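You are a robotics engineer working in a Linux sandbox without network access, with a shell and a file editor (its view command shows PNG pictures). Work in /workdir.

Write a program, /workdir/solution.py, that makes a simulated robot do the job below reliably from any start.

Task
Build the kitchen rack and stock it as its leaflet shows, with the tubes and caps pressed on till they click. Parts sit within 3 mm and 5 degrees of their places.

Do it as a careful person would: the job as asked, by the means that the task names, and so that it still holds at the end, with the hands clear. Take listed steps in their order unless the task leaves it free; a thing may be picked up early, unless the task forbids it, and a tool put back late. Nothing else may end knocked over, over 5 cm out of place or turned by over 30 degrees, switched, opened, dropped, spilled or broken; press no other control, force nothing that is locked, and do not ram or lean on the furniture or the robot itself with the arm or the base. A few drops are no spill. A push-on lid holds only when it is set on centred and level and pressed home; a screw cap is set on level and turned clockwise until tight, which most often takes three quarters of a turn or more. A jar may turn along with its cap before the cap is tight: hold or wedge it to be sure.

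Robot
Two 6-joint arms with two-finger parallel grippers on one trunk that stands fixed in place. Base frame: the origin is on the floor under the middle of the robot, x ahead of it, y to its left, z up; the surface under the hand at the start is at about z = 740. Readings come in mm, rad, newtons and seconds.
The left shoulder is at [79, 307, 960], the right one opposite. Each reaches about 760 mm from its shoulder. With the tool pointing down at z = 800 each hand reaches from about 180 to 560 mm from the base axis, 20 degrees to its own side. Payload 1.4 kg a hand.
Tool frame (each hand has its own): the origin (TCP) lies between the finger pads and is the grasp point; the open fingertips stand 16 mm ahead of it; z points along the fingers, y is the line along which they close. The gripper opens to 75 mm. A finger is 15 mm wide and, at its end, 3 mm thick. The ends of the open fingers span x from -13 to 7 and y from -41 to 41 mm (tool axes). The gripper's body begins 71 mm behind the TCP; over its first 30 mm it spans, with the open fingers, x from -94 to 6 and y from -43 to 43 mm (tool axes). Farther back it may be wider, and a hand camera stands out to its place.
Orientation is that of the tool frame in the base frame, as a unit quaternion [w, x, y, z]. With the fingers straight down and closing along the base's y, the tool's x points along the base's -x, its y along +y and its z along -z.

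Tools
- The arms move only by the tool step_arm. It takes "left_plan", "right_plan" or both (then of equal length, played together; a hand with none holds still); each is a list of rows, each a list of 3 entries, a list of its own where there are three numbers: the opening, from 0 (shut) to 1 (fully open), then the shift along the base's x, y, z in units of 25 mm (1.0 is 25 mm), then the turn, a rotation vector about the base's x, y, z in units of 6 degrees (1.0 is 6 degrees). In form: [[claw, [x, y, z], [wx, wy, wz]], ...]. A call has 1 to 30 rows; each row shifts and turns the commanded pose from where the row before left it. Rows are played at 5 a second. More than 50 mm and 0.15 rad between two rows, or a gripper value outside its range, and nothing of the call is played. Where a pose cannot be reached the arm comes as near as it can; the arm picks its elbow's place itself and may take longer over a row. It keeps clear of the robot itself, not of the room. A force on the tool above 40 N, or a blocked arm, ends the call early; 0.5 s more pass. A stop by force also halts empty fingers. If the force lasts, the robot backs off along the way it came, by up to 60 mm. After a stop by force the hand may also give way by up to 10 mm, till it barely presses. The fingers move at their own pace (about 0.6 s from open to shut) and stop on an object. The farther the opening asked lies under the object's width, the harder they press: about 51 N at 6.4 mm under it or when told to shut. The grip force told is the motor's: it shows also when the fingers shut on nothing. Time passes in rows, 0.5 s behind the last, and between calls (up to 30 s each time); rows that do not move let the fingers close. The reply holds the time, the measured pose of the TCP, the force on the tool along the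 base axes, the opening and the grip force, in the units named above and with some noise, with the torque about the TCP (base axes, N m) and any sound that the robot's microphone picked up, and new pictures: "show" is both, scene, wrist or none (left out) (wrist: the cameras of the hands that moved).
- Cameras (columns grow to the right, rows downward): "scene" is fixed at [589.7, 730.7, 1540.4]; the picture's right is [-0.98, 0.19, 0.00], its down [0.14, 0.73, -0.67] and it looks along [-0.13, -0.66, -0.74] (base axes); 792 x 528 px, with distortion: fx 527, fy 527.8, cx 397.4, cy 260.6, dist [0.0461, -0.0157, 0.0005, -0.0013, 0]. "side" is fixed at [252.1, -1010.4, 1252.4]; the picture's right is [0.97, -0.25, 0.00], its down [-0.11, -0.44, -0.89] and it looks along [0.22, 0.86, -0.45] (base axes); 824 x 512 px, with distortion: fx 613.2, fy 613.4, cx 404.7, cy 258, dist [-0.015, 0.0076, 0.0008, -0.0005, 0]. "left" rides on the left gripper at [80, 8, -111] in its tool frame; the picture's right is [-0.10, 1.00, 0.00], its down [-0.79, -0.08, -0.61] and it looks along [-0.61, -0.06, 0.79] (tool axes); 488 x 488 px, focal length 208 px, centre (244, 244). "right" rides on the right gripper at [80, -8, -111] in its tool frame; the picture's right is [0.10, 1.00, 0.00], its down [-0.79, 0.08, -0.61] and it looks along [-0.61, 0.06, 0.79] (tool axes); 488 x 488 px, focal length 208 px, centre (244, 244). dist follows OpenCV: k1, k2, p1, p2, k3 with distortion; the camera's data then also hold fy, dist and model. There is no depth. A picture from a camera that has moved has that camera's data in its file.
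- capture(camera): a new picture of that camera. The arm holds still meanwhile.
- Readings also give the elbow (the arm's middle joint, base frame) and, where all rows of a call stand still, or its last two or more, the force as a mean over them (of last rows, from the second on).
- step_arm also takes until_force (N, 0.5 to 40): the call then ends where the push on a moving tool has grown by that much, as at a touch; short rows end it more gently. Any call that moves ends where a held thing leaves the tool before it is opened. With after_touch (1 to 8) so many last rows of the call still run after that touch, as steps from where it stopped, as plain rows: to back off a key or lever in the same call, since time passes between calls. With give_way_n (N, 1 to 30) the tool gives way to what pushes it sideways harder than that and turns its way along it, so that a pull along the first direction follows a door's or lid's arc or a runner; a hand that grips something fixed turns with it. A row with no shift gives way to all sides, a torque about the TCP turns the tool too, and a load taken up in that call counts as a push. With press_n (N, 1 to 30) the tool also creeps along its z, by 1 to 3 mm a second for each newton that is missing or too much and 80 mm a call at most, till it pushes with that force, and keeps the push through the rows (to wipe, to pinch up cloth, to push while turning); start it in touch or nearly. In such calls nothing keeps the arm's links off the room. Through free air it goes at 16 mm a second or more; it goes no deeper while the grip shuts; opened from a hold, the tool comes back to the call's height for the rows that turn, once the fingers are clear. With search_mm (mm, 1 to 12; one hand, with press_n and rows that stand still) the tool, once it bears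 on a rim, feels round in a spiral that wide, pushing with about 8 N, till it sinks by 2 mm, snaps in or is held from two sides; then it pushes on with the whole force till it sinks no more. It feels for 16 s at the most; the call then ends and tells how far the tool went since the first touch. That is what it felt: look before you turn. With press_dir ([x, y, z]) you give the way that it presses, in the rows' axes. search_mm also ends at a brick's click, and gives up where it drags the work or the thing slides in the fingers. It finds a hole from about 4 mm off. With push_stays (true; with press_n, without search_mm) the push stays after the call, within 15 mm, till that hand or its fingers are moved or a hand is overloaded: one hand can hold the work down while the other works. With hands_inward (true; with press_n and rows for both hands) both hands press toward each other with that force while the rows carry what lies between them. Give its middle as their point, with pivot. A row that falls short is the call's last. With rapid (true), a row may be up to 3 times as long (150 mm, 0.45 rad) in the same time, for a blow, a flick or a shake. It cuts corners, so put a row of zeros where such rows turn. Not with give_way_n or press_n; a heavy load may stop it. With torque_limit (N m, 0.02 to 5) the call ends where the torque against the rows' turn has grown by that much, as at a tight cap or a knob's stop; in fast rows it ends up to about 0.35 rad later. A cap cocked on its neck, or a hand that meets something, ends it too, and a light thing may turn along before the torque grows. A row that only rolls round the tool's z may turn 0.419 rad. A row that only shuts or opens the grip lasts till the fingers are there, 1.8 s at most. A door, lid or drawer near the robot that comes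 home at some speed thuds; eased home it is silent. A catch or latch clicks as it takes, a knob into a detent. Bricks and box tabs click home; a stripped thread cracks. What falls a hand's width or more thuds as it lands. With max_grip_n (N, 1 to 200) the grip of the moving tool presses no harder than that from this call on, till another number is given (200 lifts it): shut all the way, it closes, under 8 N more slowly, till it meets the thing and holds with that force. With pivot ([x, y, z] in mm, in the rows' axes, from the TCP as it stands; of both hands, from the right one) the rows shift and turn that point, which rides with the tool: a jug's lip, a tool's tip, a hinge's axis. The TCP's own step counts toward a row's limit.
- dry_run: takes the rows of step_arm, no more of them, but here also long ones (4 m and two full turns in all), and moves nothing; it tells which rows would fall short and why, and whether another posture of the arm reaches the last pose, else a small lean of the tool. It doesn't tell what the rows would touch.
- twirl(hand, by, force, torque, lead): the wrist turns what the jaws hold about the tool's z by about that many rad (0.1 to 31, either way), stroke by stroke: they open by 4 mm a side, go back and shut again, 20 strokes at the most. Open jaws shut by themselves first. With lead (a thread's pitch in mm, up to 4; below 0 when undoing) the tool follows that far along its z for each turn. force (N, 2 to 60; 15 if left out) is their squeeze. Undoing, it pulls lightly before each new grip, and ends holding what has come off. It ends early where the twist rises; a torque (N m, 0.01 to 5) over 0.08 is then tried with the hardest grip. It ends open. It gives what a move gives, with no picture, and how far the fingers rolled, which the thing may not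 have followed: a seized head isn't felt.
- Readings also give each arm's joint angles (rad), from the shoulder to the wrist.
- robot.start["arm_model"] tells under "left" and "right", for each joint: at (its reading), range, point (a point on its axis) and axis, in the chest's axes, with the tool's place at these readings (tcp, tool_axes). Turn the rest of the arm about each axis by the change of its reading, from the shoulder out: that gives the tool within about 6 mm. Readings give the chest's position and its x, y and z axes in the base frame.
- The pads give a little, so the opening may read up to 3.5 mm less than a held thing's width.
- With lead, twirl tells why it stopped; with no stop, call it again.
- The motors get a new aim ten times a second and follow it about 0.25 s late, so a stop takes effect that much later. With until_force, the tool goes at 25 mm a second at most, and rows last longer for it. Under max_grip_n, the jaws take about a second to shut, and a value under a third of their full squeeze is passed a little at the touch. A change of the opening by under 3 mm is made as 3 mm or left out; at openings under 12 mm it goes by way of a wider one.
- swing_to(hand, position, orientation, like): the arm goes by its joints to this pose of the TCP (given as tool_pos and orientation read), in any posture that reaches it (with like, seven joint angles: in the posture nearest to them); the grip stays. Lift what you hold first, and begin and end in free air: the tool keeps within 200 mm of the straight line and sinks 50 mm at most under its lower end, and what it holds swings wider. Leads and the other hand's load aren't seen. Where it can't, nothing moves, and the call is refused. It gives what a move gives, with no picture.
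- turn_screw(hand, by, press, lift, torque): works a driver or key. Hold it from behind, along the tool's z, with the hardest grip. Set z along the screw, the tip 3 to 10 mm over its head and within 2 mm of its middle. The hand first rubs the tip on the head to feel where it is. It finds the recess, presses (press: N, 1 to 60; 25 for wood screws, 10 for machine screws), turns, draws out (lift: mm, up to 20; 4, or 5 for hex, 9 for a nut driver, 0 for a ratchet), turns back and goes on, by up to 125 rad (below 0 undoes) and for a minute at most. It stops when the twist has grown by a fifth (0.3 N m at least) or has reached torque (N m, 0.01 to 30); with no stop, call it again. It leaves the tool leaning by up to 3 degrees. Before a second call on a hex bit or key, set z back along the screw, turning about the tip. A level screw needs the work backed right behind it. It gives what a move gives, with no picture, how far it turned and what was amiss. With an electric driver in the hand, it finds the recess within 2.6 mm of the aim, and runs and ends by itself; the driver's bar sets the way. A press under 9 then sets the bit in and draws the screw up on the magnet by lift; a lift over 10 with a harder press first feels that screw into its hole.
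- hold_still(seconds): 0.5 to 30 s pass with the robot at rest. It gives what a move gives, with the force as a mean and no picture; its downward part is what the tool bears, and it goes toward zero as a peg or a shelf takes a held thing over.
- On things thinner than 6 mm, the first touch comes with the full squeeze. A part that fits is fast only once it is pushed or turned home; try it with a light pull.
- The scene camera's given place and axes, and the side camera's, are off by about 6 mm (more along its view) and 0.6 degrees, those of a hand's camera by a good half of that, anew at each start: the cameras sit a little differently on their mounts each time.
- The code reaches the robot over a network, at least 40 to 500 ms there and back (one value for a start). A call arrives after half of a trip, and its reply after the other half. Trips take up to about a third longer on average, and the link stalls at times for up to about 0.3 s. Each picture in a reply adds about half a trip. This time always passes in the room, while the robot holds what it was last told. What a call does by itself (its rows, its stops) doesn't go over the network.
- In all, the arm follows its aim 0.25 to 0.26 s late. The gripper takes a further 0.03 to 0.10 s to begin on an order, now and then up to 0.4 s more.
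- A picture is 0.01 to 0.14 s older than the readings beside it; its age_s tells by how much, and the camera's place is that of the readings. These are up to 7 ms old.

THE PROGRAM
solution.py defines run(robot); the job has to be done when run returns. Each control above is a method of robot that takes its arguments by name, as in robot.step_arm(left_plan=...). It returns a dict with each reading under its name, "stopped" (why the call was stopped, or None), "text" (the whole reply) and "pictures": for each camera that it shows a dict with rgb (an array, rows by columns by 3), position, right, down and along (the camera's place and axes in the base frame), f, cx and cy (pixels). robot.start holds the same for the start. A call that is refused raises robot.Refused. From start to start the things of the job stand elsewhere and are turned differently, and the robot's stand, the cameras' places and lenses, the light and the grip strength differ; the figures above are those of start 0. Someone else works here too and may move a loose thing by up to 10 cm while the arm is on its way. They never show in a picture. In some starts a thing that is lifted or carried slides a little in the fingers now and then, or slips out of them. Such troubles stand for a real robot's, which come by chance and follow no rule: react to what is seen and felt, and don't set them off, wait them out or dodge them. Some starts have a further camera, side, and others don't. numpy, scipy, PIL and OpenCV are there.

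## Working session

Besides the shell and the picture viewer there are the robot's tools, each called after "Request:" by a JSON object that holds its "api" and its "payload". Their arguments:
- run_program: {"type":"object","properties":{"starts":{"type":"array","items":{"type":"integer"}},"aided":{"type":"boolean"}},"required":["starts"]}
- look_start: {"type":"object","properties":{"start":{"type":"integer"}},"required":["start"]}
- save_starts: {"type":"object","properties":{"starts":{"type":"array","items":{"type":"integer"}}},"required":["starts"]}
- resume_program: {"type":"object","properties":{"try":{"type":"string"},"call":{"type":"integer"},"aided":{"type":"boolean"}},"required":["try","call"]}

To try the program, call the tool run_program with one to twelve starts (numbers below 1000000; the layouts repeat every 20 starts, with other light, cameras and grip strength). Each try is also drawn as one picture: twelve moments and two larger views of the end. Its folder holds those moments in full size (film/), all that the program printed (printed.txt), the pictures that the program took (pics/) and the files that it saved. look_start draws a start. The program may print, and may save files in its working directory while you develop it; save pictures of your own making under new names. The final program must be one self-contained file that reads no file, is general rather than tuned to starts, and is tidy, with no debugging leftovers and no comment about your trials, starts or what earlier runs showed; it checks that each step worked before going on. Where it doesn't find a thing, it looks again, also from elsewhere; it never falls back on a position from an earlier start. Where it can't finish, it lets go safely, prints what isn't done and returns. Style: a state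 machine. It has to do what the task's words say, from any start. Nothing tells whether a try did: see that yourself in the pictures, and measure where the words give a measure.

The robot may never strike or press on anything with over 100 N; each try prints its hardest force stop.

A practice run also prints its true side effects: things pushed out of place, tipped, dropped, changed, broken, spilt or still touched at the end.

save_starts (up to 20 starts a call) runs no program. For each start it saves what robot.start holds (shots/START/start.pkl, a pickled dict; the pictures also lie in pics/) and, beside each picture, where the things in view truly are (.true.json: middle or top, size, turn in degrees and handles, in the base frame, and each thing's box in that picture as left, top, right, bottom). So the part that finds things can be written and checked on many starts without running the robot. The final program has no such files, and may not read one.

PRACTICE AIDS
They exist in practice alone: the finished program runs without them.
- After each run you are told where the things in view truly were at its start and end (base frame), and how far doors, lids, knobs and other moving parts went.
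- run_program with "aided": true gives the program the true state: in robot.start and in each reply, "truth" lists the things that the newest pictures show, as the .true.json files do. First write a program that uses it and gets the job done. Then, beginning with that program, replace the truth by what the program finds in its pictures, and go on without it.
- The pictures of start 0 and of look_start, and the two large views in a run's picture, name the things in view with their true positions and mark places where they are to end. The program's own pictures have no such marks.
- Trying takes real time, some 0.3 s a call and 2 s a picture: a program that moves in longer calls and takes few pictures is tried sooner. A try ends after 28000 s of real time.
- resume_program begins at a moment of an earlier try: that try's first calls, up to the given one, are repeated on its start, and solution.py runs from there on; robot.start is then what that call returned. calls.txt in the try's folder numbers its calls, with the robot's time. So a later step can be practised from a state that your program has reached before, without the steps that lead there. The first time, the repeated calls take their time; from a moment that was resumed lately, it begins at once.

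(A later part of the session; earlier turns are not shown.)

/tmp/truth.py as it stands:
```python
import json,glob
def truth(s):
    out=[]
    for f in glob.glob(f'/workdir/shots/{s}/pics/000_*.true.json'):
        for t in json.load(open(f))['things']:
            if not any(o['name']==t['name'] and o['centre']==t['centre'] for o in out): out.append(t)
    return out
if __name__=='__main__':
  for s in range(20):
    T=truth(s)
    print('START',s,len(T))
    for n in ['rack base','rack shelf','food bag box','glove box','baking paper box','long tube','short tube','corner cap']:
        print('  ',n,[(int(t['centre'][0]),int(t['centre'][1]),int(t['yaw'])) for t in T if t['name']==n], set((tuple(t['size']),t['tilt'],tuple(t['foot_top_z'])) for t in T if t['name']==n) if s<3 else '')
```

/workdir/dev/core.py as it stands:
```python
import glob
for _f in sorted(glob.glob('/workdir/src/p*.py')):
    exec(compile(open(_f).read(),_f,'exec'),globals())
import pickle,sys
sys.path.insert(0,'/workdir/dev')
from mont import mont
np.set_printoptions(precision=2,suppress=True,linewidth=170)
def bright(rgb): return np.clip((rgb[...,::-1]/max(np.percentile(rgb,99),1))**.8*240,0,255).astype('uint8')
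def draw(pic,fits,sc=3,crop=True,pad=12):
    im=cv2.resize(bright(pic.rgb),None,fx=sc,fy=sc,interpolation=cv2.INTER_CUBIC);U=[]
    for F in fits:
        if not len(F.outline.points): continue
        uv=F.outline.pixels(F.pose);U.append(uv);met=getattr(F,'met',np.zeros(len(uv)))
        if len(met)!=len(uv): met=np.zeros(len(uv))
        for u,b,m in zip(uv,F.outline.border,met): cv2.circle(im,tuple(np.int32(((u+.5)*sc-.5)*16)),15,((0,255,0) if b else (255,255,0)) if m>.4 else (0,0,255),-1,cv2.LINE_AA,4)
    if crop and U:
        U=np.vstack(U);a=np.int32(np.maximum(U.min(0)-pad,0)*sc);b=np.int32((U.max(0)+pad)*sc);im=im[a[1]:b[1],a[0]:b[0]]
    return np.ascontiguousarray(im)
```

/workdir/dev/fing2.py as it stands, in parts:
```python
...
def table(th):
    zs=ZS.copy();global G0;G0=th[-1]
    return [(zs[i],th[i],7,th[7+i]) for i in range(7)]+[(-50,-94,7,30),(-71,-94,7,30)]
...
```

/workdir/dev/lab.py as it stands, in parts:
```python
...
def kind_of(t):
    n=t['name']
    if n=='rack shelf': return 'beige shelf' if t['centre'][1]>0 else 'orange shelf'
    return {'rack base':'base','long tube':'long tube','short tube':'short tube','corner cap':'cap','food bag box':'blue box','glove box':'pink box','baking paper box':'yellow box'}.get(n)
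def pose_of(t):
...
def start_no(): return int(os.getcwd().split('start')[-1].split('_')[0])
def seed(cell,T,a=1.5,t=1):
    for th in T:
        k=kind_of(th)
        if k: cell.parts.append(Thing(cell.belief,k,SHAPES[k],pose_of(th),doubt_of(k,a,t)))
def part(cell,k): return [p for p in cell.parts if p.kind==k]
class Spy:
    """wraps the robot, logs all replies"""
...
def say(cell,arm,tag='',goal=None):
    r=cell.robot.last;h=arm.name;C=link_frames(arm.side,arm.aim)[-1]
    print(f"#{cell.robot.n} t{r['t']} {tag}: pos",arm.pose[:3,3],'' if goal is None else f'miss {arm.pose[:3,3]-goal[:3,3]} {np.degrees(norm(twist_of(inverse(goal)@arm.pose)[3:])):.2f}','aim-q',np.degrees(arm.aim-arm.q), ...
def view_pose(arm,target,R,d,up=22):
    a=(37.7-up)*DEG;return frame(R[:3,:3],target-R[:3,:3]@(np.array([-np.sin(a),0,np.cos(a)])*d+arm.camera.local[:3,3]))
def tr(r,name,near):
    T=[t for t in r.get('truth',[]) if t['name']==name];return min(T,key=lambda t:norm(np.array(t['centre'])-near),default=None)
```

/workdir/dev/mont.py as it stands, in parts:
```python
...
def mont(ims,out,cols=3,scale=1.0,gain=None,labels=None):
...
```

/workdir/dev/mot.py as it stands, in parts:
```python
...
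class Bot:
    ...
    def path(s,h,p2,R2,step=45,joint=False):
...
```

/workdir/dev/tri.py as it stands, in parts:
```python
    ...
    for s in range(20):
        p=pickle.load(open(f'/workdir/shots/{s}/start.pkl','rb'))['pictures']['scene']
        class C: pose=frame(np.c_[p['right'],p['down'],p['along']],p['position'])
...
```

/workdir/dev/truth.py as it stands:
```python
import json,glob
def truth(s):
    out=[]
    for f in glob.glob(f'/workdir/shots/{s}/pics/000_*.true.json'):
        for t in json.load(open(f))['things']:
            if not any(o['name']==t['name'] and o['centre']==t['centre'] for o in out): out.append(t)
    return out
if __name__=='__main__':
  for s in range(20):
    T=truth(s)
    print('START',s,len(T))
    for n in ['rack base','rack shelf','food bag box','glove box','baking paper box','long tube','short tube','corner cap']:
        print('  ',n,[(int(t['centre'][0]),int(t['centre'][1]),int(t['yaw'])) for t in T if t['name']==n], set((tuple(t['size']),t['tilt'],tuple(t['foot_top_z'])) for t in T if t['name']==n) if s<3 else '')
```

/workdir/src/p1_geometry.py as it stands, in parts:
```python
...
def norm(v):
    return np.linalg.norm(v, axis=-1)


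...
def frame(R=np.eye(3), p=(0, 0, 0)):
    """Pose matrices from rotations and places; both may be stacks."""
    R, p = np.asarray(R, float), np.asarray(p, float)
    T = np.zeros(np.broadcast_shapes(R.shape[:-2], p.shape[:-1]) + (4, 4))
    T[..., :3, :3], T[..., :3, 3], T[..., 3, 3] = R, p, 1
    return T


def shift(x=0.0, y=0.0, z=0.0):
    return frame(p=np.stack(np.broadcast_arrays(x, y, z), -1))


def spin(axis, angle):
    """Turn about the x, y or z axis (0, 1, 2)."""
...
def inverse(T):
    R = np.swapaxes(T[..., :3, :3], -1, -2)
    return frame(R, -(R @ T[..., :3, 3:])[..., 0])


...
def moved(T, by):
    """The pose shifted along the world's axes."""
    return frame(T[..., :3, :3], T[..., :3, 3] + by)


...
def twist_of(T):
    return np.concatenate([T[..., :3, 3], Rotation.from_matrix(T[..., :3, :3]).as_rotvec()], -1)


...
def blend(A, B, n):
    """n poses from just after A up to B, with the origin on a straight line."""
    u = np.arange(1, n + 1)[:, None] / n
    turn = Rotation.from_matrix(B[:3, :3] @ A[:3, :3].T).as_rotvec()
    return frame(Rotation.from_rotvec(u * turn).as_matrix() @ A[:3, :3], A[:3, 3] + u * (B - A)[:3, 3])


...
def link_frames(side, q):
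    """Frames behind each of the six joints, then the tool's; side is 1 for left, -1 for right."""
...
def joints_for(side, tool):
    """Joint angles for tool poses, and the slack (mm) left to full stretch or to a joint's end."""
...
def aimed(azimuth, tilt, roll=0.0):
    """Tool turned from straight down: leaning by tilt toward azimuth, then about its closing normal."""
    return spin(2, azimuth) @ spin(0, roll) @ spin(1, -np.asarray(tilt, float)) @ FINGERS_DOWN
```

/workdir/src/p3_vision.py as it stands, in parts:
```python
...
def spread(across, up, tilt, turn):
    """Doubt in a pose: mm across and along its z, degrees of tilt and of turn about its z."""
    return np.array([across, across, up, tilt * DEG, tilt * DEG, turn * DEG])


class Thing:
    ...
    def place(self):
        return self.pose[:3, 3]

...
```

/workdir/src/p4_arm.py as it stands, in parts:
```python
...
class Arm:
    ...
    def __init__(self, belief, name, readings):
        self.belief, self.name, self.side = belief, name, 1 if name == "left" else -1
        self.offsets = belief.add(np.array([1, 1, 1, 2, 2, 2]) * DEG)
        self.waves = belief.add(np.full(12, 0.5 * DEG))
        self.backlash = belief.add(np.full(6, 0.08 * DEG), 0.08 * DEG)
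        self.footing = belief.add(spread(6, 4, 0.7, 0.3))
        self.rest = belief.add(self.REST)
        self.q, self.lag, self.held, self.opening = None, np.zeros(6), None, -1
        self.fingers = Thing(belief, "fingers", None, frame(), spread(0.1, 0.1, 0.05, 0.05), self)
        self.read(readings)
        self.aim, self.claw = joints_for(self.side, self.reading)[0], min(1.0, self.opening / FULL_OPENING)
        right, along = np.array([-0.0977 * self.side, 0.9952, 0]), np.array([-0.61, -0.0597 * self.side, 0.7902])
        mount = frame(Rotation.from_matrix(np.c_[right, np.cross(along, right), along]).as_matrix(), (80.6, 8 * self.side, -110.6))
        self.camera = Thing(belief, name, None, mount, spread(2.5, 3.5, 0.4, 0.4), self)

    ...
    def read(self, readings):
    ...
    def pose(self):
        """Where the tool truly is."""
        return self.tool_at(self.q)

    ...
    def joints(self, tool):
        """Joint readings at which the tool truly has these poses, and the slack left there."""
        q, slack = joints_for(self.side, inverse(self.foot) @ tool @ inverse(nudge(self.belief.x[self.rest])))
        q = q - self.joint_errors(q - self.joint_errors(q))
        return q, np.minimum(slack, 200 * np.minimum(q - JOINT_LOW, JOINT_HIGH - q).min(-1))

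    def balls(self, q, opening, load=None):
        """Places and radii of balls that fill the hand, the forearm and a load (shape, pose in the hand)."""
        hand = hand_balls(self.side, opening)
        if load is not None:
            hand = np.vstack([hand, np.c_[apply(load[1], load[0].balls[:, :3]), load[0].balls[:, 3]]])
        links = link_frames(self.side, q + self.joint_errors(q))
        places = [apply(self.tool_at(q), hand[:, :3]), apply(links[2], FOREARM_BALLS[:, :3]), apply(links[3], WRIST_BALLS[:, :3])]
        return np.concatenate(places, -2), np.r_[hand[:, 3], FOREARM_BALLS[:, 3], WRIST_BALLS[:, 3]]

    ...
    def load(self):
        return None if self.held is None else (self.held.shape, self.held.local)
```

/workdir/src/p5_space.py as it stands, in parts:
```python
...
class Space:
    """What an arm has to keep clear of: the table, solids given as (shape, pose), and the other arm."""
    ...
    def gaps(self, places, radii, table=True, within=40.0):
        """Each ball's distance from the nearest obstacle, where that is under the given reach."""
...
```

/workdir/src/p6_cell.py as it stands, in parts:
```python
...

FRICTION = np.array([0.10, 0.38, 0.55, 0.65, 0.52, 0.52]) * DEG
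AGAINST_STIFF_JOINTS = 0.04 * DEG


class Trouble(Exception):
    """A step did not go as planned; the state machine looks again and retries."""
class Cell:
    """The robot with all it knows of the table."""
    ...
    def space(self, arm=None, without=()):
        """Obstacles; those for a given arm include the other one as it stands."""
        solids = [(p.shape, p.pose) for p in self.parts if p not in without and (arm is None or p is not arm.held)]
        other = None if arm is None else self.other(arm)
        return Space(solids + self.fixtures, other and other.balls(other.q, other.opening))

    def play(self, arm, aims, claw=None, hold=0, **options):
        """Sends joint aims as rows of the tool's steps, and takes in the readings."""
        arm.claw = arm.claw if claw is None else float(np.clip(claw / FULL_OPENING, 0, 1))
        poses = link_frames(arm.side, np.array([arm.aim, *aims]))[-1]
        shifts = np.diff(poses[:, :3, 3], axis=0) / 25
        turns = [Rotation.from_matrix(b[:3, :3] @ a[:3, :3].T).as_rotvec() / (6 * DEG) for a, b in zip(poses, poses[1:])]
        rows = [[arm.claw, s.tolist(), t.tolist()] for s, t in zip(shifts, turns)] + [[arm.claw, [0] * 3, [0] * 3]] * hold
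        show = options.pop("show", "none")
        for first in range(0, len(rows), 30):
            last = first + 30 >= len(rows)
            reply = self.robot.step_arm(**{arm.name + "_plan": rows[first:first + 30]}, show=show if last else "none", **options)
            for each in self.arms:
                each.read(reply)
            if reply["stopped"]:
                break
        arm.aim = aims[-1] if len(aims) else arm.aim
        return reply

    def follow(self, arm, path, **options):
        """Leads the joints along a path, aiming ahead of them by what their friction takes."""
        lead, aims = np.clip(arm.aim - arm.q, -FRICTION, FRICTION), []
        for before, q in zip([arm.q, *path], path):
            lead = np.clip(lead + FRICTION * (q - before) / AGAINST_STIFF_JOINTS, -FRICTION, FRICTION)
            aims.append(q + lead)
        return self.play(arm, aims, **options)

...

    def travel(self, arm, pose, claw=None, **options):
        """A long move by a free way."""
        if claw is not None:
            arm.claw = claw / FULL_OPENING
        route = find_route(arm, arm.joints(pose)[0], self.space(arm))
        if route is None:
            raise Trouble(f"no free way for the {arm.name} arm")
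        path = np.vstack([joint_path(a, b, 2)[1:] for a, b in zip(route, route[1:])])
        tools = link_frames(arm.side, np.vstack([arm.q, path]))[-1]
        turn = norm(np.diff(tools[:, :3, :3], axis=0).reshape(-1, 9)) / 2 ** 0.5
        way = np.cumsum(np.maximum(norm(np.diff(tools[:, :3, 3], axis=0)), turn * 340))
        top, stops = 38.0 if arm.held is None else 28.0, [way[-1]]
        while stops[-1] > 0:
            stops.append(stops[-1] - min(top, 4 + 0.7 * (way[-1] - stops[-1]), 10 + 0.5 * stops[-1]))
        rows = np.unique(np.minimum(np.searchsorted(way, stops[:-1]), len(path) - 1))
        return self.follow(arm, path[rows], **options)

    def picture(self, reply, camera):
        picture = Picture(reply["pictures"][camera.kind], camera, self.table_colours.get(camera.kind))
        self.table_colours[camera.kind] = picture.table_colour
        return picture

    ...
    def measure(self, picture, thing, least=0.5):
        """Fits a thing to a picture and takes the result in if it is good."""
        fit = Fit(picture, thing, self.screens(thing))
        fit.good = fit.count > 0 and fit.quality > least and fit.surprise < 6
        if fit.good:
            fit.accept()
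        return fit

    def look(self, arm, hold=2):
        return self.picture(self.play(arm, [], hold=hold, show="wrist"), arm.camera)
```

```bash
cd /workdir; python3 - <<'E'
s=open('src/p4_arm.py').read()
s=s.replace("        self.aim, self.claw = joints_for(self.side, self.reading)[0], min(","        self.command, self.claw = self.reading, min(")
s=s.replace("    def balls(self","""    def reading_for(self, tool):
        return link_frames(self.side, self.joints(tool)[0])[-1]

    def balls(self""")
open('src/p4_arm.py','w').write(s)
s=open('src/p6_cell.py').read()
s=s.replace("""FRICTION = np.array([0.10, 0.38, 0.55, 0.65, 0.52, 0.52]) * DEG
AGAINST_STIFF_JOINTS = 0.04 * DEG


""","")
a=s.index("    def play(");b=s.index("    def travel(")
s=s[:a]+'''    def play(self, arm, commands=(), claw=None, hold=0, show="none", **options):
        """Sends commanded poses as rows of steps, and takes in the readings."""
        arm.claw = arm.claw if claw is None else float(np.clip(claw / FULL_OPENING, 0, 1))
        poses = [arm.command, *commands]
        rows = [[arm.claw, ((b - a)[:3, 3] / 25).tolist(), (twist_of(b @ inverse(a))[3:] / (6 * DEG)).tolist()]
                for a, b in zip(poses, poses[1:] + poses[-1:] * hold)] if len(poses) > 1 else [[arm.claw, [0] * 3, [0] * 3]] * hold
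        for first in range(0, len(rows), 30):
            last = first + 30 >= len(rows)
            reply = self.robot.step_arm(**{arm.name + "_plan": rows[first:first + 30]}, show=show if last else "none", **options)
            for each in self.arms:
                each.read(reply)
            if reply["stopped"]:
                break
        arm.command = arm.reading if reply["stopped"] else poses[-1]
        return reply

    def glide(self, arm, pose, step=15.0, **options):
        """A straight move; the command keeps the lead that it has on the soft joints."""
        goal = arm.reading_for(pose)
        goal = frame(goal[:3, :3] @ arm.reading[:3, :3].T @ arm.command[:3, :3], (goal - arm.reading + arm.command)[:3, 3])
        way = twist_of(inverse(arm.command) @ goal)
        n = int(max(norm(way[:3]), 200 * norm(way[3:])) / step) + 1
        ends = np.r_[8 * np.arange(1, n), 8 * n - np.array([3, 1, 0] if n > 1 else [0])] - 1
        return self.play(arm, blend(arm.command, goal, 8 * n)[ends], **options)

    def settle(self, arm, pose, tolerance=1.0, tries=4):
        """Small corrections in free air, until the hand is at the pose."""
        for _ in range(tries):
            miss = twist_of(inverse(arm.pose) @ pose)
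            if np.hypot(norm(miss[:3]), 50 * norm(miss[3:])) < tolerance:
                break
            self.glide(arm, pose, hold=1)

'''+s[b:]
s=s.replace("        return self.follow(arm, path[rows], **options)","        return self.play(arm, tools[1:][rows], **options)")
s=s.replace("self.play(arm, [], hold=hold","self.play(arm, hold=hold")
open('src/p6_cell.py','w').write(s)
s=open('dev/lab.py').read()
s=s.replace(";C=link_frames(arm.side,arm.aim)[-1]","").replace("'aim-q',np.degrees(arm.aim-arm.q)","'lead',(arm.command-arm.reading)[:3,3]")
open('dev/lab.py','w').write(s)
E
cat > src/p7_plan.py <<'E'
# ---------------------------------------------------------------- choosing grips

HOVER = 45.0
HALF_TURN = spin(2, np.array([0, np.pi]))


def family(kind):
    return kind.split()[-1]


def pinch(point, turn, down, reach):
    """The tool's pose with its pads on a point and its fingertips reach mm further down."""
    dx, _, dz = down @ turn[:3, :3]
    lowest = max(7 * dx, -4.7 * dx) + FINGERTIP * dz
    from_tip = (dx + FINGERTIP * dz - lowest + reach) / (dx / 4 + dz)
    return shift(*point) @ turn @ shift(from_tip / 4 - 1, 0, from_tip - FINGERTIP)


class Grips:
    """The ways to hold one kind of part, as poses of the tool in the part's axes, each with a cost."""

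    def __init__(self, kind):
        shape, self.family = SHAPES[kind], family(kind)
        top, rows = shape.high[2], []
        if self.family == "tube":
            self.width, self.opening = 2 * TUBE_RADIUS, 40.0
            for lean, at in itertools.product((-28, -22, -15, 0, 15, 30, 40, 48, 55), (0, top - 24, top - 14)):
                if lean < 10 or at == 0:
                    rows.append(((0, 0, at), aimed(0, (90 + lean) * DEG), X, 8.0, at / 30))
        elif self.family == "cap":
            self.width, self.opening = 2 * CAP_RADIUS, 42.0
            rows = [((0, 0, 12), aimed(0, lean * DEG), -Z, 9.0 - 3 * (lean > 50), abs(lean - 25) / 40)
                    for lean in (-10, 0, 10, 20, 30, 38, 44, 48, 52, 55)]
        elif self.family == "box":
            self.width, self.opening = BOX_WIDTH, FULL_OPENING
            for lean, at in itertools.product((-25, -12, 0, 12, 25, 35, 45, 52, 60), (0, -20, -45)):
                rows.append(((at, 0, top - 14), aimed(0, lean * DEG), -Z, 15.0, (at / 22) ** 2 + abs(lean) / 90))
        else:
            self.width, self.opening = TRAY_WALL, 20.0
            a, b = np.array(TRAY_HALF) - TRAY_WALL / 2
            for lean, side in itertools.product((-20, 0, 15, 30, 40, 48, 55), (1, -1)):
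                turn = aimed(0, lean * DEG)
                rows += [((at, side * b, 13), turn, -Z, 7.0, (at / 30) ** 2) for at in (0, -25, -50)]
                rows += [((side * a, at, 13), spin(2, np.pi / 2) @ turn, -Z, 7.0, 0.7 + (at / 25) ** 2) for at in (0, -20)]
        self.points = np.array([row[0] for row in rows], float)
        self.poses = np.array([pinch(*row[:4]) for row in rows])
        self.costs = np.array([row[4] for row in rows])

    def alike(self, mounted):
        """Turns that leave the part looking the same."""
        round_about = spin(2, np.arange(0, 360, 10) * DEG)
        if self.family == "tube":
            over = spin(0, np.array([0, np.pi]))
            return (over[:, None] @ round_about).reshape(-1, 4, 4) if mounted else over
        return round_about if self.family == "cap" else HALF_TURN

    def slants(self, picking):
        """Ways of meeting the part out of square, which gain reach: (turn, opening, cost)."""
        found = [(frame(), self.opening, 0)]
        for s in (1, -1):
            if self.family == "tube" and picking:
                found += [(spin(0, s * a * DEG), opening, cost) for a, opening, cost in ((15, 55, 1.5), (30, 68, 3), (45, 75, 6))]
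            if self.family == "box":
                found += [(spin(0, s * a * DEG), self.opening, cost) for a, cost in ((7, 1.5), (14, 3.5))]
                found += [(spin(0, s * a * DEG), self.opening, cost) for a, cost in ((22, 5), (30, 8)) if picking]
        return found

    def tools(self, pose, slant, mounted=False):
        """The tool's poses for every symmetry and grip, with the part at the pose."""
        about = frame(p=self.points)
        return pose @ self.alike(mounted)[:, None] @ (about @ slant @ inverse(about) @ self.poses)


GRIPS = {kind: Grips(kind) for kind in SHAPES}


def hazard(arm, tools, opening, space, target):
    """How tight it is to lower the hand to each pose; infinite where it can't be done."""
    q, slack = arm.joints(tools)
    slack = np.minimum(slack, arm.joints(moved(tools, Z * HOVER * 0.7))[1] + 3)
    cost, able = np.full(slack.shape, np.inf), slack > 4
    if able.any():
        places, radii = arm.balls(q[able], opening)
        finger = np.arange(len(radii)) < 2 * len(FINGER_BALLS)
        tip = finger & (radii < 4)
        on_the_way = places + Z * np.array([0, 14, 28, HOVER])[:, None, None, None]
        room = space.gaps(on_the_way, radii, table=False, within=22).min(0) + 6 * tip
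        room = np.minimum(room, places[..., 2] - radii - TABLE_Z + np.where(tip, 20, 4 * finger)).min(1)
        own = target.gaps(places, radii, table=False, within=5)
        fits = (own > np.where(finger, 0.5, 4)).all(1) & ((places[..., 2] - radii).min(1) > TABLE_Z + 0.8) & (room > 4 + 4 * 0)
        cost[able] = np.where(fits, 6 * (1 - np.minimum(room, 20) / 20) ** 2 + 5 * (1 - np.minimum(slack[able], 40) / 40) ** 2, np.inf)
    return cost


class Stance:
    """For each grip, an arm's best way to a part at a pose: its cost, and the tool's pose in the part's axes."""

    def __init__(self, arm, kind, pose, space, picking, mounted=False, wanted=slice(None)):
        grips = GRIPS[kind]
        self.arm, self.pose, n = arm, pose, len(grips.costs)
        self.cost, self.local, self.opening = np.full(n, np.inf), np.zeros((n, 4, 4)), np.zeros(n)
        self.turn, self.slant = np.zeros((n, 4, 4)), np.zeros((n, 4, 4))
        target, which = Space([(SHAPES[kind], pose)]), np.arange(n)[wanted]
        for slant, opening, extra in grips.slants(picking):
            tools = grips.tools(pose, slant, mounted)
            worth = which[self.cost[which] > extra]
            cost = hazard(arm, tools[:, worth], opening, space, target) + extra
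            for column, g in enumerate(worth):
                best = cost[:, column].argmin()
                if cost[best, column] < self.cost[g]:
                    self.cost[g], self.local[g], self.opening[g] = cost[best, column], inverse(pose) @ tools[best, g], opening
                    self.turn[g], self.slant[g] = grips.alike(mounted)[best], slant


E
cat > dev/plan0.py <<'E'
from lab import *
for s in range(20):
    class R: start=pickle.load(open(f'/workdir/shots/{s}/start.pkl','rb'))
    c=Cell(R);seed(c,truth(s));t=time.time();base=part(c,'base')[0];B=base.pose
    if (B[:3,0]@Y)<0: B=B@spin(2,np.pi)
    out=[]
    for p in c.parts:
        if p.kind=='base': continue
        f=family(p.kind);sp=c.space(None,[p] if f=='tube' and p.kind[0]=='l' else [o for o in c.parts if o is p or (o is not base and o.kind!='yellow box')] if f!='tube' else [p])
        S=[Stance(a,p.kind,p.pose,sp,True) for a in c.arms];G=GRIPS[p.kind]
        goal={'long tube':B@shift(*PEGS[0]+Z*60.5),'short tube':B@shift(*PEGS[3]+Z*151),'cap':B@shift(*PEGS[3]+Z*199),'blue box':B@shift(z=4),'pink box':B@shift(z=107),'yellow box':B@shift(z=185),'beige shelf':B@shift(z=103),'orange shelf':B@shift(z=181)}[p.kind]
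        E=[Stance(a,p.kind,goal,sp,False,f!='box' and f!='shelf') for a in c.arms]
        out.append(f"{p.kind[0]}{f[0]}:{min((x.cost+G.costs).min() for x in S):.0f}/{min((x.cost+G.costs).min() for x in E):.0f}/{min((x.cost+y.cost+G.costs).min() for x,y in zip(S,E)):.0f}")
    print(s,f'{time.time()-t:.0f}s',' '.join(sorted(out)).replace('inf','X'))
E
cd dev; python3 plan0.py
```

```text
0 1s bb:0/0/2 bs:1/0/1 cc:0/1/1 cc:0/1/1 cc:0/1/1 lt:0/0/0 lt:0/0/0 lt:0/0/0 lt:5/0/5 os:1/0/1 pb:0/0/0 st:0/0/0 st:0/0/0 st:0/0/3 yb:X/1/X
1 1s bb:0/0/0 bs:1/0/1 cc:0/0/0 cc:0/0/0 cc:0/0/0 lt:0/0/0 lt:0/0/0 lt:0/0/1 lt:3/0/3 os:0/0/4 pb:0/1/1 st:0/0/0 st:0/0/0 st:0/0/0 yb:X/2/X
2 1s bb:0/1/1 bs:1/0/5 cc:0/0/0 cc:0/0/X cc:2/0/2 lt:0/0/0 lt:0/0/0 lt:0/0/0 lt:0/0/0 os:2/0/2 pb:0/1/5 st:0/0/0 st:0/0/0 st:0/0/0 yb:X/2/X
3 1s bb:0/5/6 bs:1/0/1 cc:0/1/2 cc:0/1/2 cc:0/1/2 lt:0/0/0 lt:0/0/0 lt:0/0/0 lt:2/0/4 os:0/1/1 pb:0/6/X st:0/0/0 st:0/0/4 st:0/0/4 yb:X/X/X
4 2s bb:0/1/1 bs:1/0/1 cc:0/1/1 cc:0/1/1 cc:0/1/4 lt:0/0/0 lt:0/0/0 lt:0/0/0 lt:0/0/1 os:0/0/1 pb:0/1/2 st:0/0/0 st:0/0/0 st:0/0/0 yb:X/2/X
5 1s bb:0/0/0 bs:1/0/1 cc:0/0/0 cc:0/0/0 cc:4/0/X lt:0/0/0 lt:0/0/0 lt:0/0/0 lt:0/0/2 os:2/0/2 pb:0/0/2 st:0/0/0 st:0/0/0 st:0/0/2 yb:X/1/X
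6 1s bb:0/0/0 bs:1/0/1 cc:0/0/0 cc:0/0/0 cc:0/0/0 lt:0/0/0 lt:0/0/1 lt:0/0/1 lt:0/0/1 os:2/0/X pb:0/1/1 st:0/0/0 st:1/0/5 st:2/0/X yb:X/2/X
7 1s bb:0/1/1 bs:0/0/0 cc:0/0/0 cc:0/0/0 cc:0/0/3 lt:0/0/0 lt:0/0/0 lt:0/0/0 lt:0/0/1 os:0/0/1 pb:0/1/7 st:0/0/0 st:0/0/0 st:0/0/1 yb:X/4/X
8 2s bb:0/0/0 bs:2/0/3 cc:0/0/0 cc:0/0/0 cc:0/0/0 lt:0/0/0 lt:0/0/0 lt:0/0/0 lt:0/0/1 os:1/0/1 pb:0/1/1 st:0/0/0 st:0/0/0 st:0/0/0 yb:X/1/X
9 2s bb:0/0/0 bs:0/0/0 cc:0/0/0 cc:0/0/0 cc:0/0/0 lt:0/0/0 lt:0/0/2 lt:1/0/1 lt:4/0/5 os:1/0/1 pb:0/1/1 st:0/0/0 st:0/0/0 st:0/0/0 yb:X/2/X
10 1s bb:0/0/0 bs:1/0/1 cc:0/0/0 cc:0/0/0 cc:0/0/0 lt:0/0/0 lt:0/0/0 lt:0/0/0 lt:0/0/0 os:1/0/1 pb:0/0/1 st:0/0/0 st:0/0/0 st:1/0/1 yb:12/1/13
11 1s bb:0/0/0 bs:1/0/1 cc:0/0/0 cc:0/0/0 cc:0/0/0 lt:0/0/0 lt:0/0/0 lt:0/0/1 lt:4/0/4 os:2/0/2 pb:2/1/8 st:0/0/0 st:0/0/0 st:0/0/0 yb:X/2/X
12 1s bb:0/1/1 bs:1/0/1 cc:0/0/0 cc:0/0/0 cc:0/0/2 lt:0/0/0 lt:0/0/0 lt:0/0/0 lt:0/0/2 os:3/0/5 pb:0/1/3 st:0/0/0 st:0/0/0 st:0/0/0 yb:X/3/X
13 1s bb:0/1/1 bs:1/0/1 cc:0/0/0 cc:1/0/1 cc:3/0/X lt:0/0/0 lt:0/0/0 lt:0/0/0 lt:0/0/0 os:2/0/2 pb:0/2/5 st:0/0/0 st:0/0/0 st:6/0/X yb:X/4/X
14 1s bb:0/1/1 bs:1/0/1 cc:0/1/1 cc:0/1/1 cc:3/1/3 lt:0/0/0 lt:0/0/0 lt:0/0/0 lt:0/0/0 os:0/0/1 pb:0/1/2 st:0/0/0 st:0/0/0 st:4/0/14 yb:X/2/X
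15 1s bb:0/1/1 bs:1/0/1 cc:0/1/1 cc:0/1/1 cc:0/1/1 lt:0/0/0 lt:0/0/0 lt:0/0/0 lt:0/0/1 os:2/0/2 pb:0/1/2 st:0/0/0 st:0/0/0 st:0/0/0 yb:X/2/X
16 2s bb:0/0/0 bs:0/0/2 cc:0/0/0 cc:0/0/0 cc:0/0/0 lt:0/0/0 lt:0/0/1 lt:0/0/2 lt:11/0/11 os:1/0/1 pb:0/1/3 st:0/0/0 st:0/0/0 st:0/0/0 yb:X/1/X
17 1s bb:0/1/1 bs:0/0/0 cc:0/0/0 cc:0/0/0 cc:0/0/0 lt:0/0/0 lt:0/0/0 lt:0/0/0 lt:0/0/1 os:1/0/1 pb:0/1/8 st:0/0/0 st:0/0/1 st:0/0/1 yb:X/4/X
18 2s bb:0/1/2 bs:1/0/1 cc:0/1/1 cc:0/1/1 cc:0/1/1 lt:0/0/0 lt:0/0/0 lt:0/0/2 lt:0/0/2 os:0/0/0 pb:0/1/2 st:0/0/0 st:0/0/0 st:0/0/2 yb:X/3/X
19 1s bb:0/0/0 bs:1/0/1 cc:0/0/0 cc:0/0/0 cc:0/0/0 lt:0/0/0 lt:0/0/0 lt:0/0/0 lt:0/0/2 os:0/0/2 pb:0/0/X st:0/0/0 st:0/0/2 st:0/0/5 yb:X/2/X
```

```bash
cd /workdir; cat > src/p8_skills.py <<'E'
# ---------------------------------------------------------------- skills

def lying_doubt(kind, across, turn):
    """Doubt in the pose of a part that rests on the table."""
    if family(kind) == "tube":
        return np.array([0.2, across, across, turn * DEG, 0.1 * DEG, 0.01 * DEG])
    return spread(across, 0.2, 0.05, 0.01 if kind == "cap" else turn)


E
cat > solution.py <<'E'
import sys
sys.path.insert(0,'/workdir/dev')
from lab import *
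def run(robot):
    robot=Spy(robot);c=Cell(robot);seed(c,truth(start_no()%20),3,2);L,R=c.arms;ims=[]
    def look(arm,things,tag):
        pic=c.look(arm);FF=[c.measure(pic,t) for t in things]
        print('  look',tag,[(f.thing.kind,round(float(f.quality),2),round(float(f.surprise),1),f.step[:3].round(1).tolist(),np.degrees(f.step[3:]).round(1).tolist()) for f in FF]);ims.append(draw(pic,FF,1.5,False)[:520]);mont(ims,'m.png',3)
    def truthof(t):
        x=tr(robot.last,{'base':'rack base'}.get(t.kind,t.kind),t.place);print('     truth',x and (x['centre'],x['yaw'],x['tilt']),'mine',t.place,np.degrees(np.arccos(abs(t.pose[2,2]))))
    for a in c.arms: c.measure(c.picture(robot.start,a.camera),a.fingers)
    base=part(c,'base')[0]
    c.travel(R,shift(280,-480,1000)@aimed(-40*DEG,0))
    for az,tilt in ((-20,20),(-60,45),(0,50),(-40,-10)):
        P=view_pose(L,base.place,aimed(az*DEG,tilt*DEG),300)
        if L.joints(P)[1]<5: continue
        c.travel(L,P);look(L,[base],'cal')
    for n,(tube,peg) in enumerate(zip(sorted(part(c,'long tube'),key=lambda t:t.place[0]),(2,1))):
        goal=lambda:base.pose@shift(*PEGS[peg]+Z*60.5);print('goal',goal()[:3,3])
        sp=c.space(L,[tube]);G=GRIPS[tube.kind];S=Stance(L,tube.kind,tube.pose,sp,True);E=Stance(L,tube.kind,goal(),sp,False,True)
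        cost=S.cost+E.cost+G.costs+np.where(G.poses[:,2,2]<-.3,0,9);g=cost.argmin();print('grip',g,cost[g],G.poses[g],E.local[g])
        c.travel(L,moved(tube.pose@S.local[g],Z*45),claw=S.opening[g]);look(L,[tube],'hover');truthof(tube)
        c.glide(L,moved(tube.pose@S.local[g],Z*14));look(L,[tube],'near')
        P=tube.pose@S.local[g];c.glide(L,P);say(c,L,'down',P);c.settle(L,P);say(c,L,'settled',P)
        c.play(L,claw=0,hold=3);say(c,L,'shut',P)
        local=inverse(L.pose)@tube.pose;local[1,3]=0
        tube.put(local,np.array([1,.3,1,.5*DEG,2*DEG,.01*DEG]),L);L.held=tube
        c.glide(L,moved(L.pose,Z*50));look(L,[tube],'lifted');truthof(tube);say(c,L,'lifted')
        T=lambda h:moved(goal()@E.turn[g]@inverse(tube.local),Z*h)
        c.travel(L,T(45));look(L,[base,tube],'above');truthof(tube)
        c.glide(L,T(24));look(L,[base,tube],'above2');truthof(tube)
        c.glide(L,T(18));c.settle(L,T(18));say(c,L,'ready',T(18));look(L,[base,tube],'ready');truthof(tube)
        if n==0:
            for h in (12,8,4,0,-4,-8,-12,-16):
                c.play(L,[moved(L.command,-Z*(6 if h==12 else 4))],hold=2,show='wrist');say(c,L,f'down {h}',T(0));truthof(tube);truthof(base)
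                if robot.last['stopped']: break
        else:
            c.play(L,hold=10,press_n=25,press_dir=[0,0,-1],search_mm=5,show='wrist');say(c,L,'search',T(0));truthof(tube);truthof(base)
        look(L,[base,tube],'pressed');c.play(L,[L.reading],hold=1);say(c,L,'eased')
        c.play(L,claw=40,hold=2);L.held=None;tube.put(inverse(base.pose)@goal()@E.turn[g],spread(.3,3,.5,.01),base)
        c.glide(L,moved(L.pose,Z*45));look(L,[base,tube],'released');truthof(tube);truthof(base)
E
```

```text
(no output)
```

Request:
{"api": "run_program", "payload": {"starts": [1], "aided": true}}

```text
start 1: the program crashed; ended at 61 s after 38 calls; force stops 0; side effects: none; picture: runs/010_start1/film.png
truly, at the start (base frame, mm): rack base middle [551.0, 110.0, 757.0], turned -90.0 degrees; rack shelf middle [657.0, 457.0, 762.0], turned -88.0 degrees; rack shelf middle [675.0, -260.0, 762.0], turned 120.0 degrees; food bag box middle [485.0, 389.0, 765.0], turned -86.0 degrees; glove box middle [477.0, -179.0, 758.0], turned 110.0 degrees; baking paper box middle [696.0, 157.0, 760.0], turned -88.0 degrees; long tube middle [536.0, 551.0, 751.0], turned -161.0 degrees; short tube middle [488.0, 260.0, 751.0], turned 12.0 degrees; corner cap middle [395.0, 420.0, 750.0], turned -44.0 degrees; long tube middle [341.0, 151.0, 751.0], turned 105.0 degrees; short tube middle [318.0, -1.0, 751.0], turned -122.0 degrees; corner cap middle [399.0, 294.0, 750.0], turned -87.0 degrees; long tube middle [295.0, 276.0, 751.0], turned -98.0 degrees; short tube middle [348.0, -152.0, 751.0], turned -55.0 degrees; corner cap middle [385.0, -39.0, 750.0], turned 73.0 degrees; long tube middle [372.0, 534.0, 751.0], turned 33.0 degrees
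truly, at the end (base frame, mm): rack base middle [507.0, 79.0, 757.0], turned -86.0 degrees; rack shelf middle [657.0, 457.0, 762.0], turned -88.0 degrees; rack shelf middle [675.0, -260.0, 762.0], turned 120.0 degrees; food bag box middle [485.0, 389.0, 765.0], turned -86.0 degrees; glove box middle [477.0, -179.0, 758.0], turned 110.0 degrees; baking paper box middle [696.0, 157.0, 760.0], turned -88.0 degrees; long tube middle [536.0, 551.0, 751.0], turned -161.0 degrees; short tube middle [576.0, 279.0, 751.0], turned 12.0 degrees; corner cap middle [395.0, 420.0, 750.0], turned -44.0 degrees; long tube middle [341.0, 151.0, 751.0], turned 105.0 degrees; short tube middle [318.0, -1.0, 751.0], turned -122.0 degrees; corner cap middle [400.0, 289.0, 750.0], turned -87.0 degrees; long tube middle [458.0, 235.0, 751.0], turned -129.0 degrees; short tube middle [348.0, -152.0, 751.0], turned -55.0 degrees; corner cap middle [385.0, -39.0, 750.0], turned 73.0 degrees; long tube middle [372.0, 534.0, 751.0], turned 33.0 degrees
, 79.0, 757.0], -86.0, 0) mine [552.43 109.2  742.99] 0.006868309762944685
#31 t52.8 down -8: pos [491.61 210.23 806.31] miss [-0.67 -2.31 -0.51] 1.86 lead [ 0.4   0.74 -6.53] F [-3.2  5.7 10.9] w 20.6 g 51.5  
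     truth ([497.0, 204.0, 804.0], 110.0, 164) mine [494.34 203.55 803.19] 1.8371164555832273
     truth ([507.0, 79.0, 757.0], -86.0, 0) mine [552.43 109.2  742.99] 0.006868309762944685
#32 t53.8 down -12: pos [491.15 210.25 805.16] miss [-1.13 -2.29 -1.66] 2.74 lead [ 0.6   0.64 -9.53] F [-6.6  7.4 13.7] w 20.6 g 50.7  
     truth ([497.0, 204.0, 804.0], 110.0, 163) mine [493.86 203.52 802.14] 2.6888623540161856
     truth ([507.0, 79.0, 757.0], -86.0, 0) mine [552.43 109.2  742.99] 0.006868309762944685
#33 t54.8 down -16: pos [492.1  208.82 804.48] miss [-0.18 -3.72 -2.34] 3.61 lead [ -0.6    2.04 -13.13] F [-5.3  8.4 14.5] w 20.6 g 51.1  
     truth ([498.0, 203.0, 804.0], 107.0, 164) mine [494.78 202.03 801.56] 3.466435148159209
     truth ([507.0, 79.0, 757.0], -86.0, 0) mine [552.43 109.2  742.99] 0.006868309762944685
  look pressed [('base', 0.43, 4.8, [1.8, -7.1, -6.3], [-3.1, -0.3, -0.2]), ('long tube', 0.18, 2.6, [0.7, 0.2, -1.3], [-1.1, -1.0, 0.1])]
#35 t57.1 eased: pos [492.37 209.31 806.14]  lead [ 0.  -0.5 -2.6] F [0.  4.2 3. ] w 20.6 g 51.2  
  look released [('base', 0.28, 2.8, [-1.7, -3.5, -5.1], [-0.8, 0.5, 0.1]), ('long tube', 0.1, 2.7, [-0.4, 2.6, -2.1], [-1.5, 0.1, -0.2])]
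     truth ([458.0, 235.0, 751.0], -129.0, 90) mine [495.04 205.98 803.48] 0.006868309816009374
     truth ([507.0, 79.0, 757.0], -86.0, 0) mine [552.43 109.2  742.99] 0.006868309762944685
goal [609.04 206.43 803.49]
grip 0 1.5427342112527722 [[-0.47  0.    0.88 -8.33]
 [ 0.    1.    0.    0.  ]
 [-0.88  0.   -0.47  3.59]
 [ 0.    0.    0.    1.  ]] [[ 0.36 -0.64 -0.68  6.38]
 [-0.3  -0.77  0.57 -5.36]
 [-0.88 -0.   -0.47  3.59]
 [ 0.    0.    0.    1.  ]]
Traceback (most recent call last):
  File "solution.py", line 22, in run
    c.travel(L,moved(tube.pose@S.local[g],Z*45),claw=S.opening[g]);look(L,[tube],'hover');truthof(tube)
    ~~~~~~~~^^^^^^^^^^^^^^^^^^^^^^^^^^^^^^^^^^^^^^^^^^^^^^^^^^^^^^
  File "/workdir/src/p6_cell.py", line 63, in travel
    raise Trouble(f"no free way for the {arm.name} arm")
core.Trouble: no free way for the left arm
```

```bash
cd /workdir; cat runs/010_start1/printed.txt | cut -c1-420
```

```text
  look cal [('base', 0.9, 2.2, [14.6, 11.3, 8.1], [3.4, -1.8, -0.6])]
  look cal [('base', 0.86, 1.0, [-1.3, 1.8, -0.3], [0.8, 0.5, 0.0])]
  look cal [('base', 0.47, 5.0, [4.8, -5.3, -8.5], [-0.5, -1.9, -0.1])]
goal [491.27 206.63 803.48]
grip 0 2.050665366285461 [[-0.47  0.    0.88 -8.33]
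 [ 0.    1.    0.    0.  ]
 [-0.88  0.   -0.47  3.59]
 [ 0.    0.    0.    1.  ]] [[-0.41 -0.5   0.76 -7.22]
 [-0.23  0.87  0.44 -4.17]
 [-0.88  0.   -0.47  3.59]
 [ 0.    0.    0.    1.  ]]
  look hover [('long tube', 0.59, 2.2, [-1.2, -1.1, -10.4], [0.1, 0.4, -0.0])]
     truth ([295.0, 276.0, 751.0], -98.0, 90) mine [291.12 276.55 751.01] 89.9992396076041
  look near [('long tube', 0.57, 0.9, [-0.2, -0.2, -0.7], [-0.2, 0.0, 0.0])]
#12 t26.4 down: pos [292.76 277.71 759.19] miss [-1.79  0.72 -0.15] 0.51 lead [ 2.4  -2.1  -2.31] F [-4.2 -0.7  3.6] w 55.0 g 0.1  
#13 t27.3 settled: pos [294.29 277.46 758.58] miss [-0.26  0.47 -0.77] 0.16 lead [ 1.95 -2.16 -1.57] F [-2.9 -0.4  0.8] w 55.0 g 0.1  
#14 t28.9 shut: pos [294.4  277.18 758.06] miss [-0.15  0.18 -1.28] 0.30 lead [ 1.75 -1.96 -1.17] F [0.18 0.1  1.79] w 20.9 g 51.2  
  look lifted [('long tube', 0.31, 5.8, [0.4, -2.3, -0.6], [-0.5, 0.2, 0.3])]
     truth ([297.0, 274.0, 795.0], 99.0, 90) mine [293.99 276.44 795.56] 89.30209082273232
#16 t31.6 lifted: pos [297.35 276.89 802.66]  lead [-1.42 -1.76  3.15] F [ 0.97 -0.38 -3.32] w 20.9 g 51.1  
  look above [('base', 0.25, 2.5, [-1.7, 0.2, -4.2], [-0.9, 0.6, 0.3]), ('long tube', 0.21, 1.4, [0.2, 0.0, -1.3], [-0.2, -0.6, 0.0])]
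     truth ([497.0, 205.0, 848.0], 111.0, 164) mine [494.91 207.52 849.12] 0.8295804666402916
  look above2 [('base', 0.29, 2.5, [-1.6, -0.9, -4.3], [-0.4, 1.1, 0.1]), ('long tube', 0.2, 1.5, [0.3, -0.2, -1.1], [-0.5, -0.8, 0.1])]
     truth ([498.0, 205.0, 827.0], 111.0, 165) mine [495.59 206.85 828.56] 0.5128321211627087
#24 t45.5 ready: pos [492.8  212.14 824.53] miss [ 0.52 -0.4  -0.3 ] 0.41 lead [-0.9  -0.76  1.07] F [ 2.8  0.  -1. ] w 20.6 g 50.8  
  look ready [('base', 0.3, 3.0, [4.0, -3.9, 0.8], [-1.2, -0.7, -1.0]), ('long tube', 0.2, 1.8, [-0.6, -0.4, -0.7], [-0.2, 2.3, 0.1])]
     truth ([497.0, 203.0, 820.0], 110.0, 165) mine [495.46 205.57 821.21] 0.38525776650109084
#26 t47.8 down 12: pos [491.39 211.98 820.66] miss [-0.89 -0.56 13.83] 0.27 lead [ 0.4  -0.56 -0.83] F [-0.6  0.6  2.2] w 20.6 g 51.0  
     truth ([496.0, 203.0, 816.0], 110.0, 164) mine [494.11 205.4  817.32] 0.17515121428617067
     truth ([507.0, 79.0, 757.0], -86.0, 0) mine [552.43 109.2  742.99] 0.006868309762944685
#27 t48.8 down 8: pos [490.83 211.99 816.17] miss [-1.45 -0.55  9.35] 0.25 lead [ 1.   -0.56 -0.23] F [0.  1.1 1.8] w 20.6 g 51.1  
     truth ([495.0, 203.0, 812.0], 110.0, 164) mine [493.56 205.41 812.83] 0.2004062561944252
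     truth ([507.0, 79.0, 757.0], -86.0, 0) mine [552.43 109.2  742.99] 0.006868309762944685
#28 t49.8 down 4: pos [490.98 212.16 812.21] miss [-1.3  -0.38  5.38] 0.17 lead [ 0.8  -0.96 -0.33] F [-0.6  0.3  2.7] w 20.6 g 51.0  
     truth ([496.0, 203.0, 808.0], 110.0, 164) mine [493.72 205.58 808.87] 0.11086523715430907
     truth ([507.0, 79.0, 757.0], -86.0, 0) mine [552.43 109.2  742.99] 0.006868309762944685
#29 t50.8 down 0: pos [490.92 211.87 807.79] miss [-1.36 -0.67  0.96] 0.36 lead [ 0.6  -0.66 -0.13] F [-5.1 -0.3  4.1] w 20.6 g 51.0  
     truth ([496.0, 203.0, 804.0], 110.0, 164) mine [493.64 205.28 804.47] 0.295776468520792
     truth ([507.0, 79.0, 757.0], -86.0, 0) mine [552.43 109.2  742.99] 0.006868309762944685
#30 t51.8 down -4: pos [491.17 210.74 807.34] miss [-1.11 -1.8   0.52] 1.02 lead [ 0.7   0.24 -3.53] F [-2.1  3.5  6.8] w 20.6 g 51.0  
     truth ([496.0, 203.0, 804.0], 111.0, 164) mine [493.9  204.11 804.1 ] 1.0062462166868045
     truth ([507.0, 79.0, 757.0], -86.0, 0) mine [552.43 109.2  742.99] 0.006868309762944685
#31 t52.8 down -8: pos [491.61 210.23 806.31] miss [-0.67 -2.31 -0.51] 1.86 lead [ 0.4   0.74 -6.53] F [-3.2  5.7 10.9] w 20.6 g 51.5  
     truth ([497.0, 204.0, 804.0], 110.0, 164) mine [494.34 203.55 803.19] 1.8371164555832273
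     truth ([507.0, 79.0, 757.0], -86.0, 0) mine [552.43 109.2  742.99] 0.006868309762944685
#32 t53.8 down -12: pos [491.15 210.25 805.16] miss [-1.13 -2.29 -1.66] 2.74 lead [ 0.6   0.64 -9.53] F [-6.6  7.4 13.7] w 20.6 g 50.7  
     truth ([497.0, 204.0, 804.0], 110.0, 163) mine [493.86 203.52 802.14] 2.6888623540161856
     truth ([507.0, 79.0, 757.0], -86.0, 0) mine [552.43 109.2  742.99] 0.006868309762944685
#33 t54.8 down -16: pos [492.1  208.82 804.48] miss [-0.18 -3.72 -2.34] 3.61 lead [ -0.6    2.04 -13.13] F [-5.3  8.4 14.5] w 20.6 g 51.1  
     truth ([498.0, 203.0, 804.0], 107.0, 164) mine [494.78 202.03 801.56] 3.466435148159209
     truth ([507.0, 79.0, 757.0], -86.0, 0) mine [552.43 109.2  742.99] 0.006868309762944685
  look pressed [('base', 0.43, 4.8, [1.8, -7.1, -6.3], [-3.1, -0.3, -0.2]), ('long tube', 0.18, 2.6, [0.7, 0.2, -1.3], [-1.1, -1.0, 0.1])]
#35 t57.1 eased: pos [492.37 209.31 806.14]  lead [ 0.  -0.5 -2.6] F [0.  4.2 3. ] w 20.6 g 51.2  
  look released [('base', 0.28, 2.8, [-1.7, -3.5, -5.1], [-0.8, 0.5, 0.1]), ('long tube', 0.1, 2.7, [-0.4, 2.6, -2.1], [-1.5, 0.1, -0.2])]
     truth ([458.0, 235.0, 751.0], -129.0, 90) mine [495.04 205.98 803.48] 0.006868309816009374
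     truth ([507.0, 79.0, 757.0], -86.0, 0) mine [552.43 109.2  742.99] 0.006868309762944685
goal [609.04 206.43 803.49]
grip 0 1.5427342112527722 [[-0.47  0.    0.88 -8.33]
 [ 0.    1.    0.    0.  ]
 [-0.88  0.   -0.47  3.59]
 [ 0.    0.    0.    1.  ]] [[ 0.36 -0.64 -0.68  6.38]
 [-0.3  -0.77  0.57 -5.36]
 [-0.88 -0.   -0.47  3.59]
 [ 0.    0.    0.    1.  ]]
Traceback (most recent call last):
  File "solution.py", line 22, in run
    c.travel(L,moved(tube.pose@S.local[g],Z*45),claw=S.opening[g]);look(L,[tube],'hover');truthof(tube)
    ~~~~~~~~^^^^^^^^^^^^^^^^^^^^^^^^^^^^^^^^^^^^^^^^^^^^^^^^^^^^^^
  File "/workdir/src/p6_cell.py", line 63, in travel
    raise Trouble(f"no free way for the {arm.name} arm")
core.Trouble: no free way for the left arm
```

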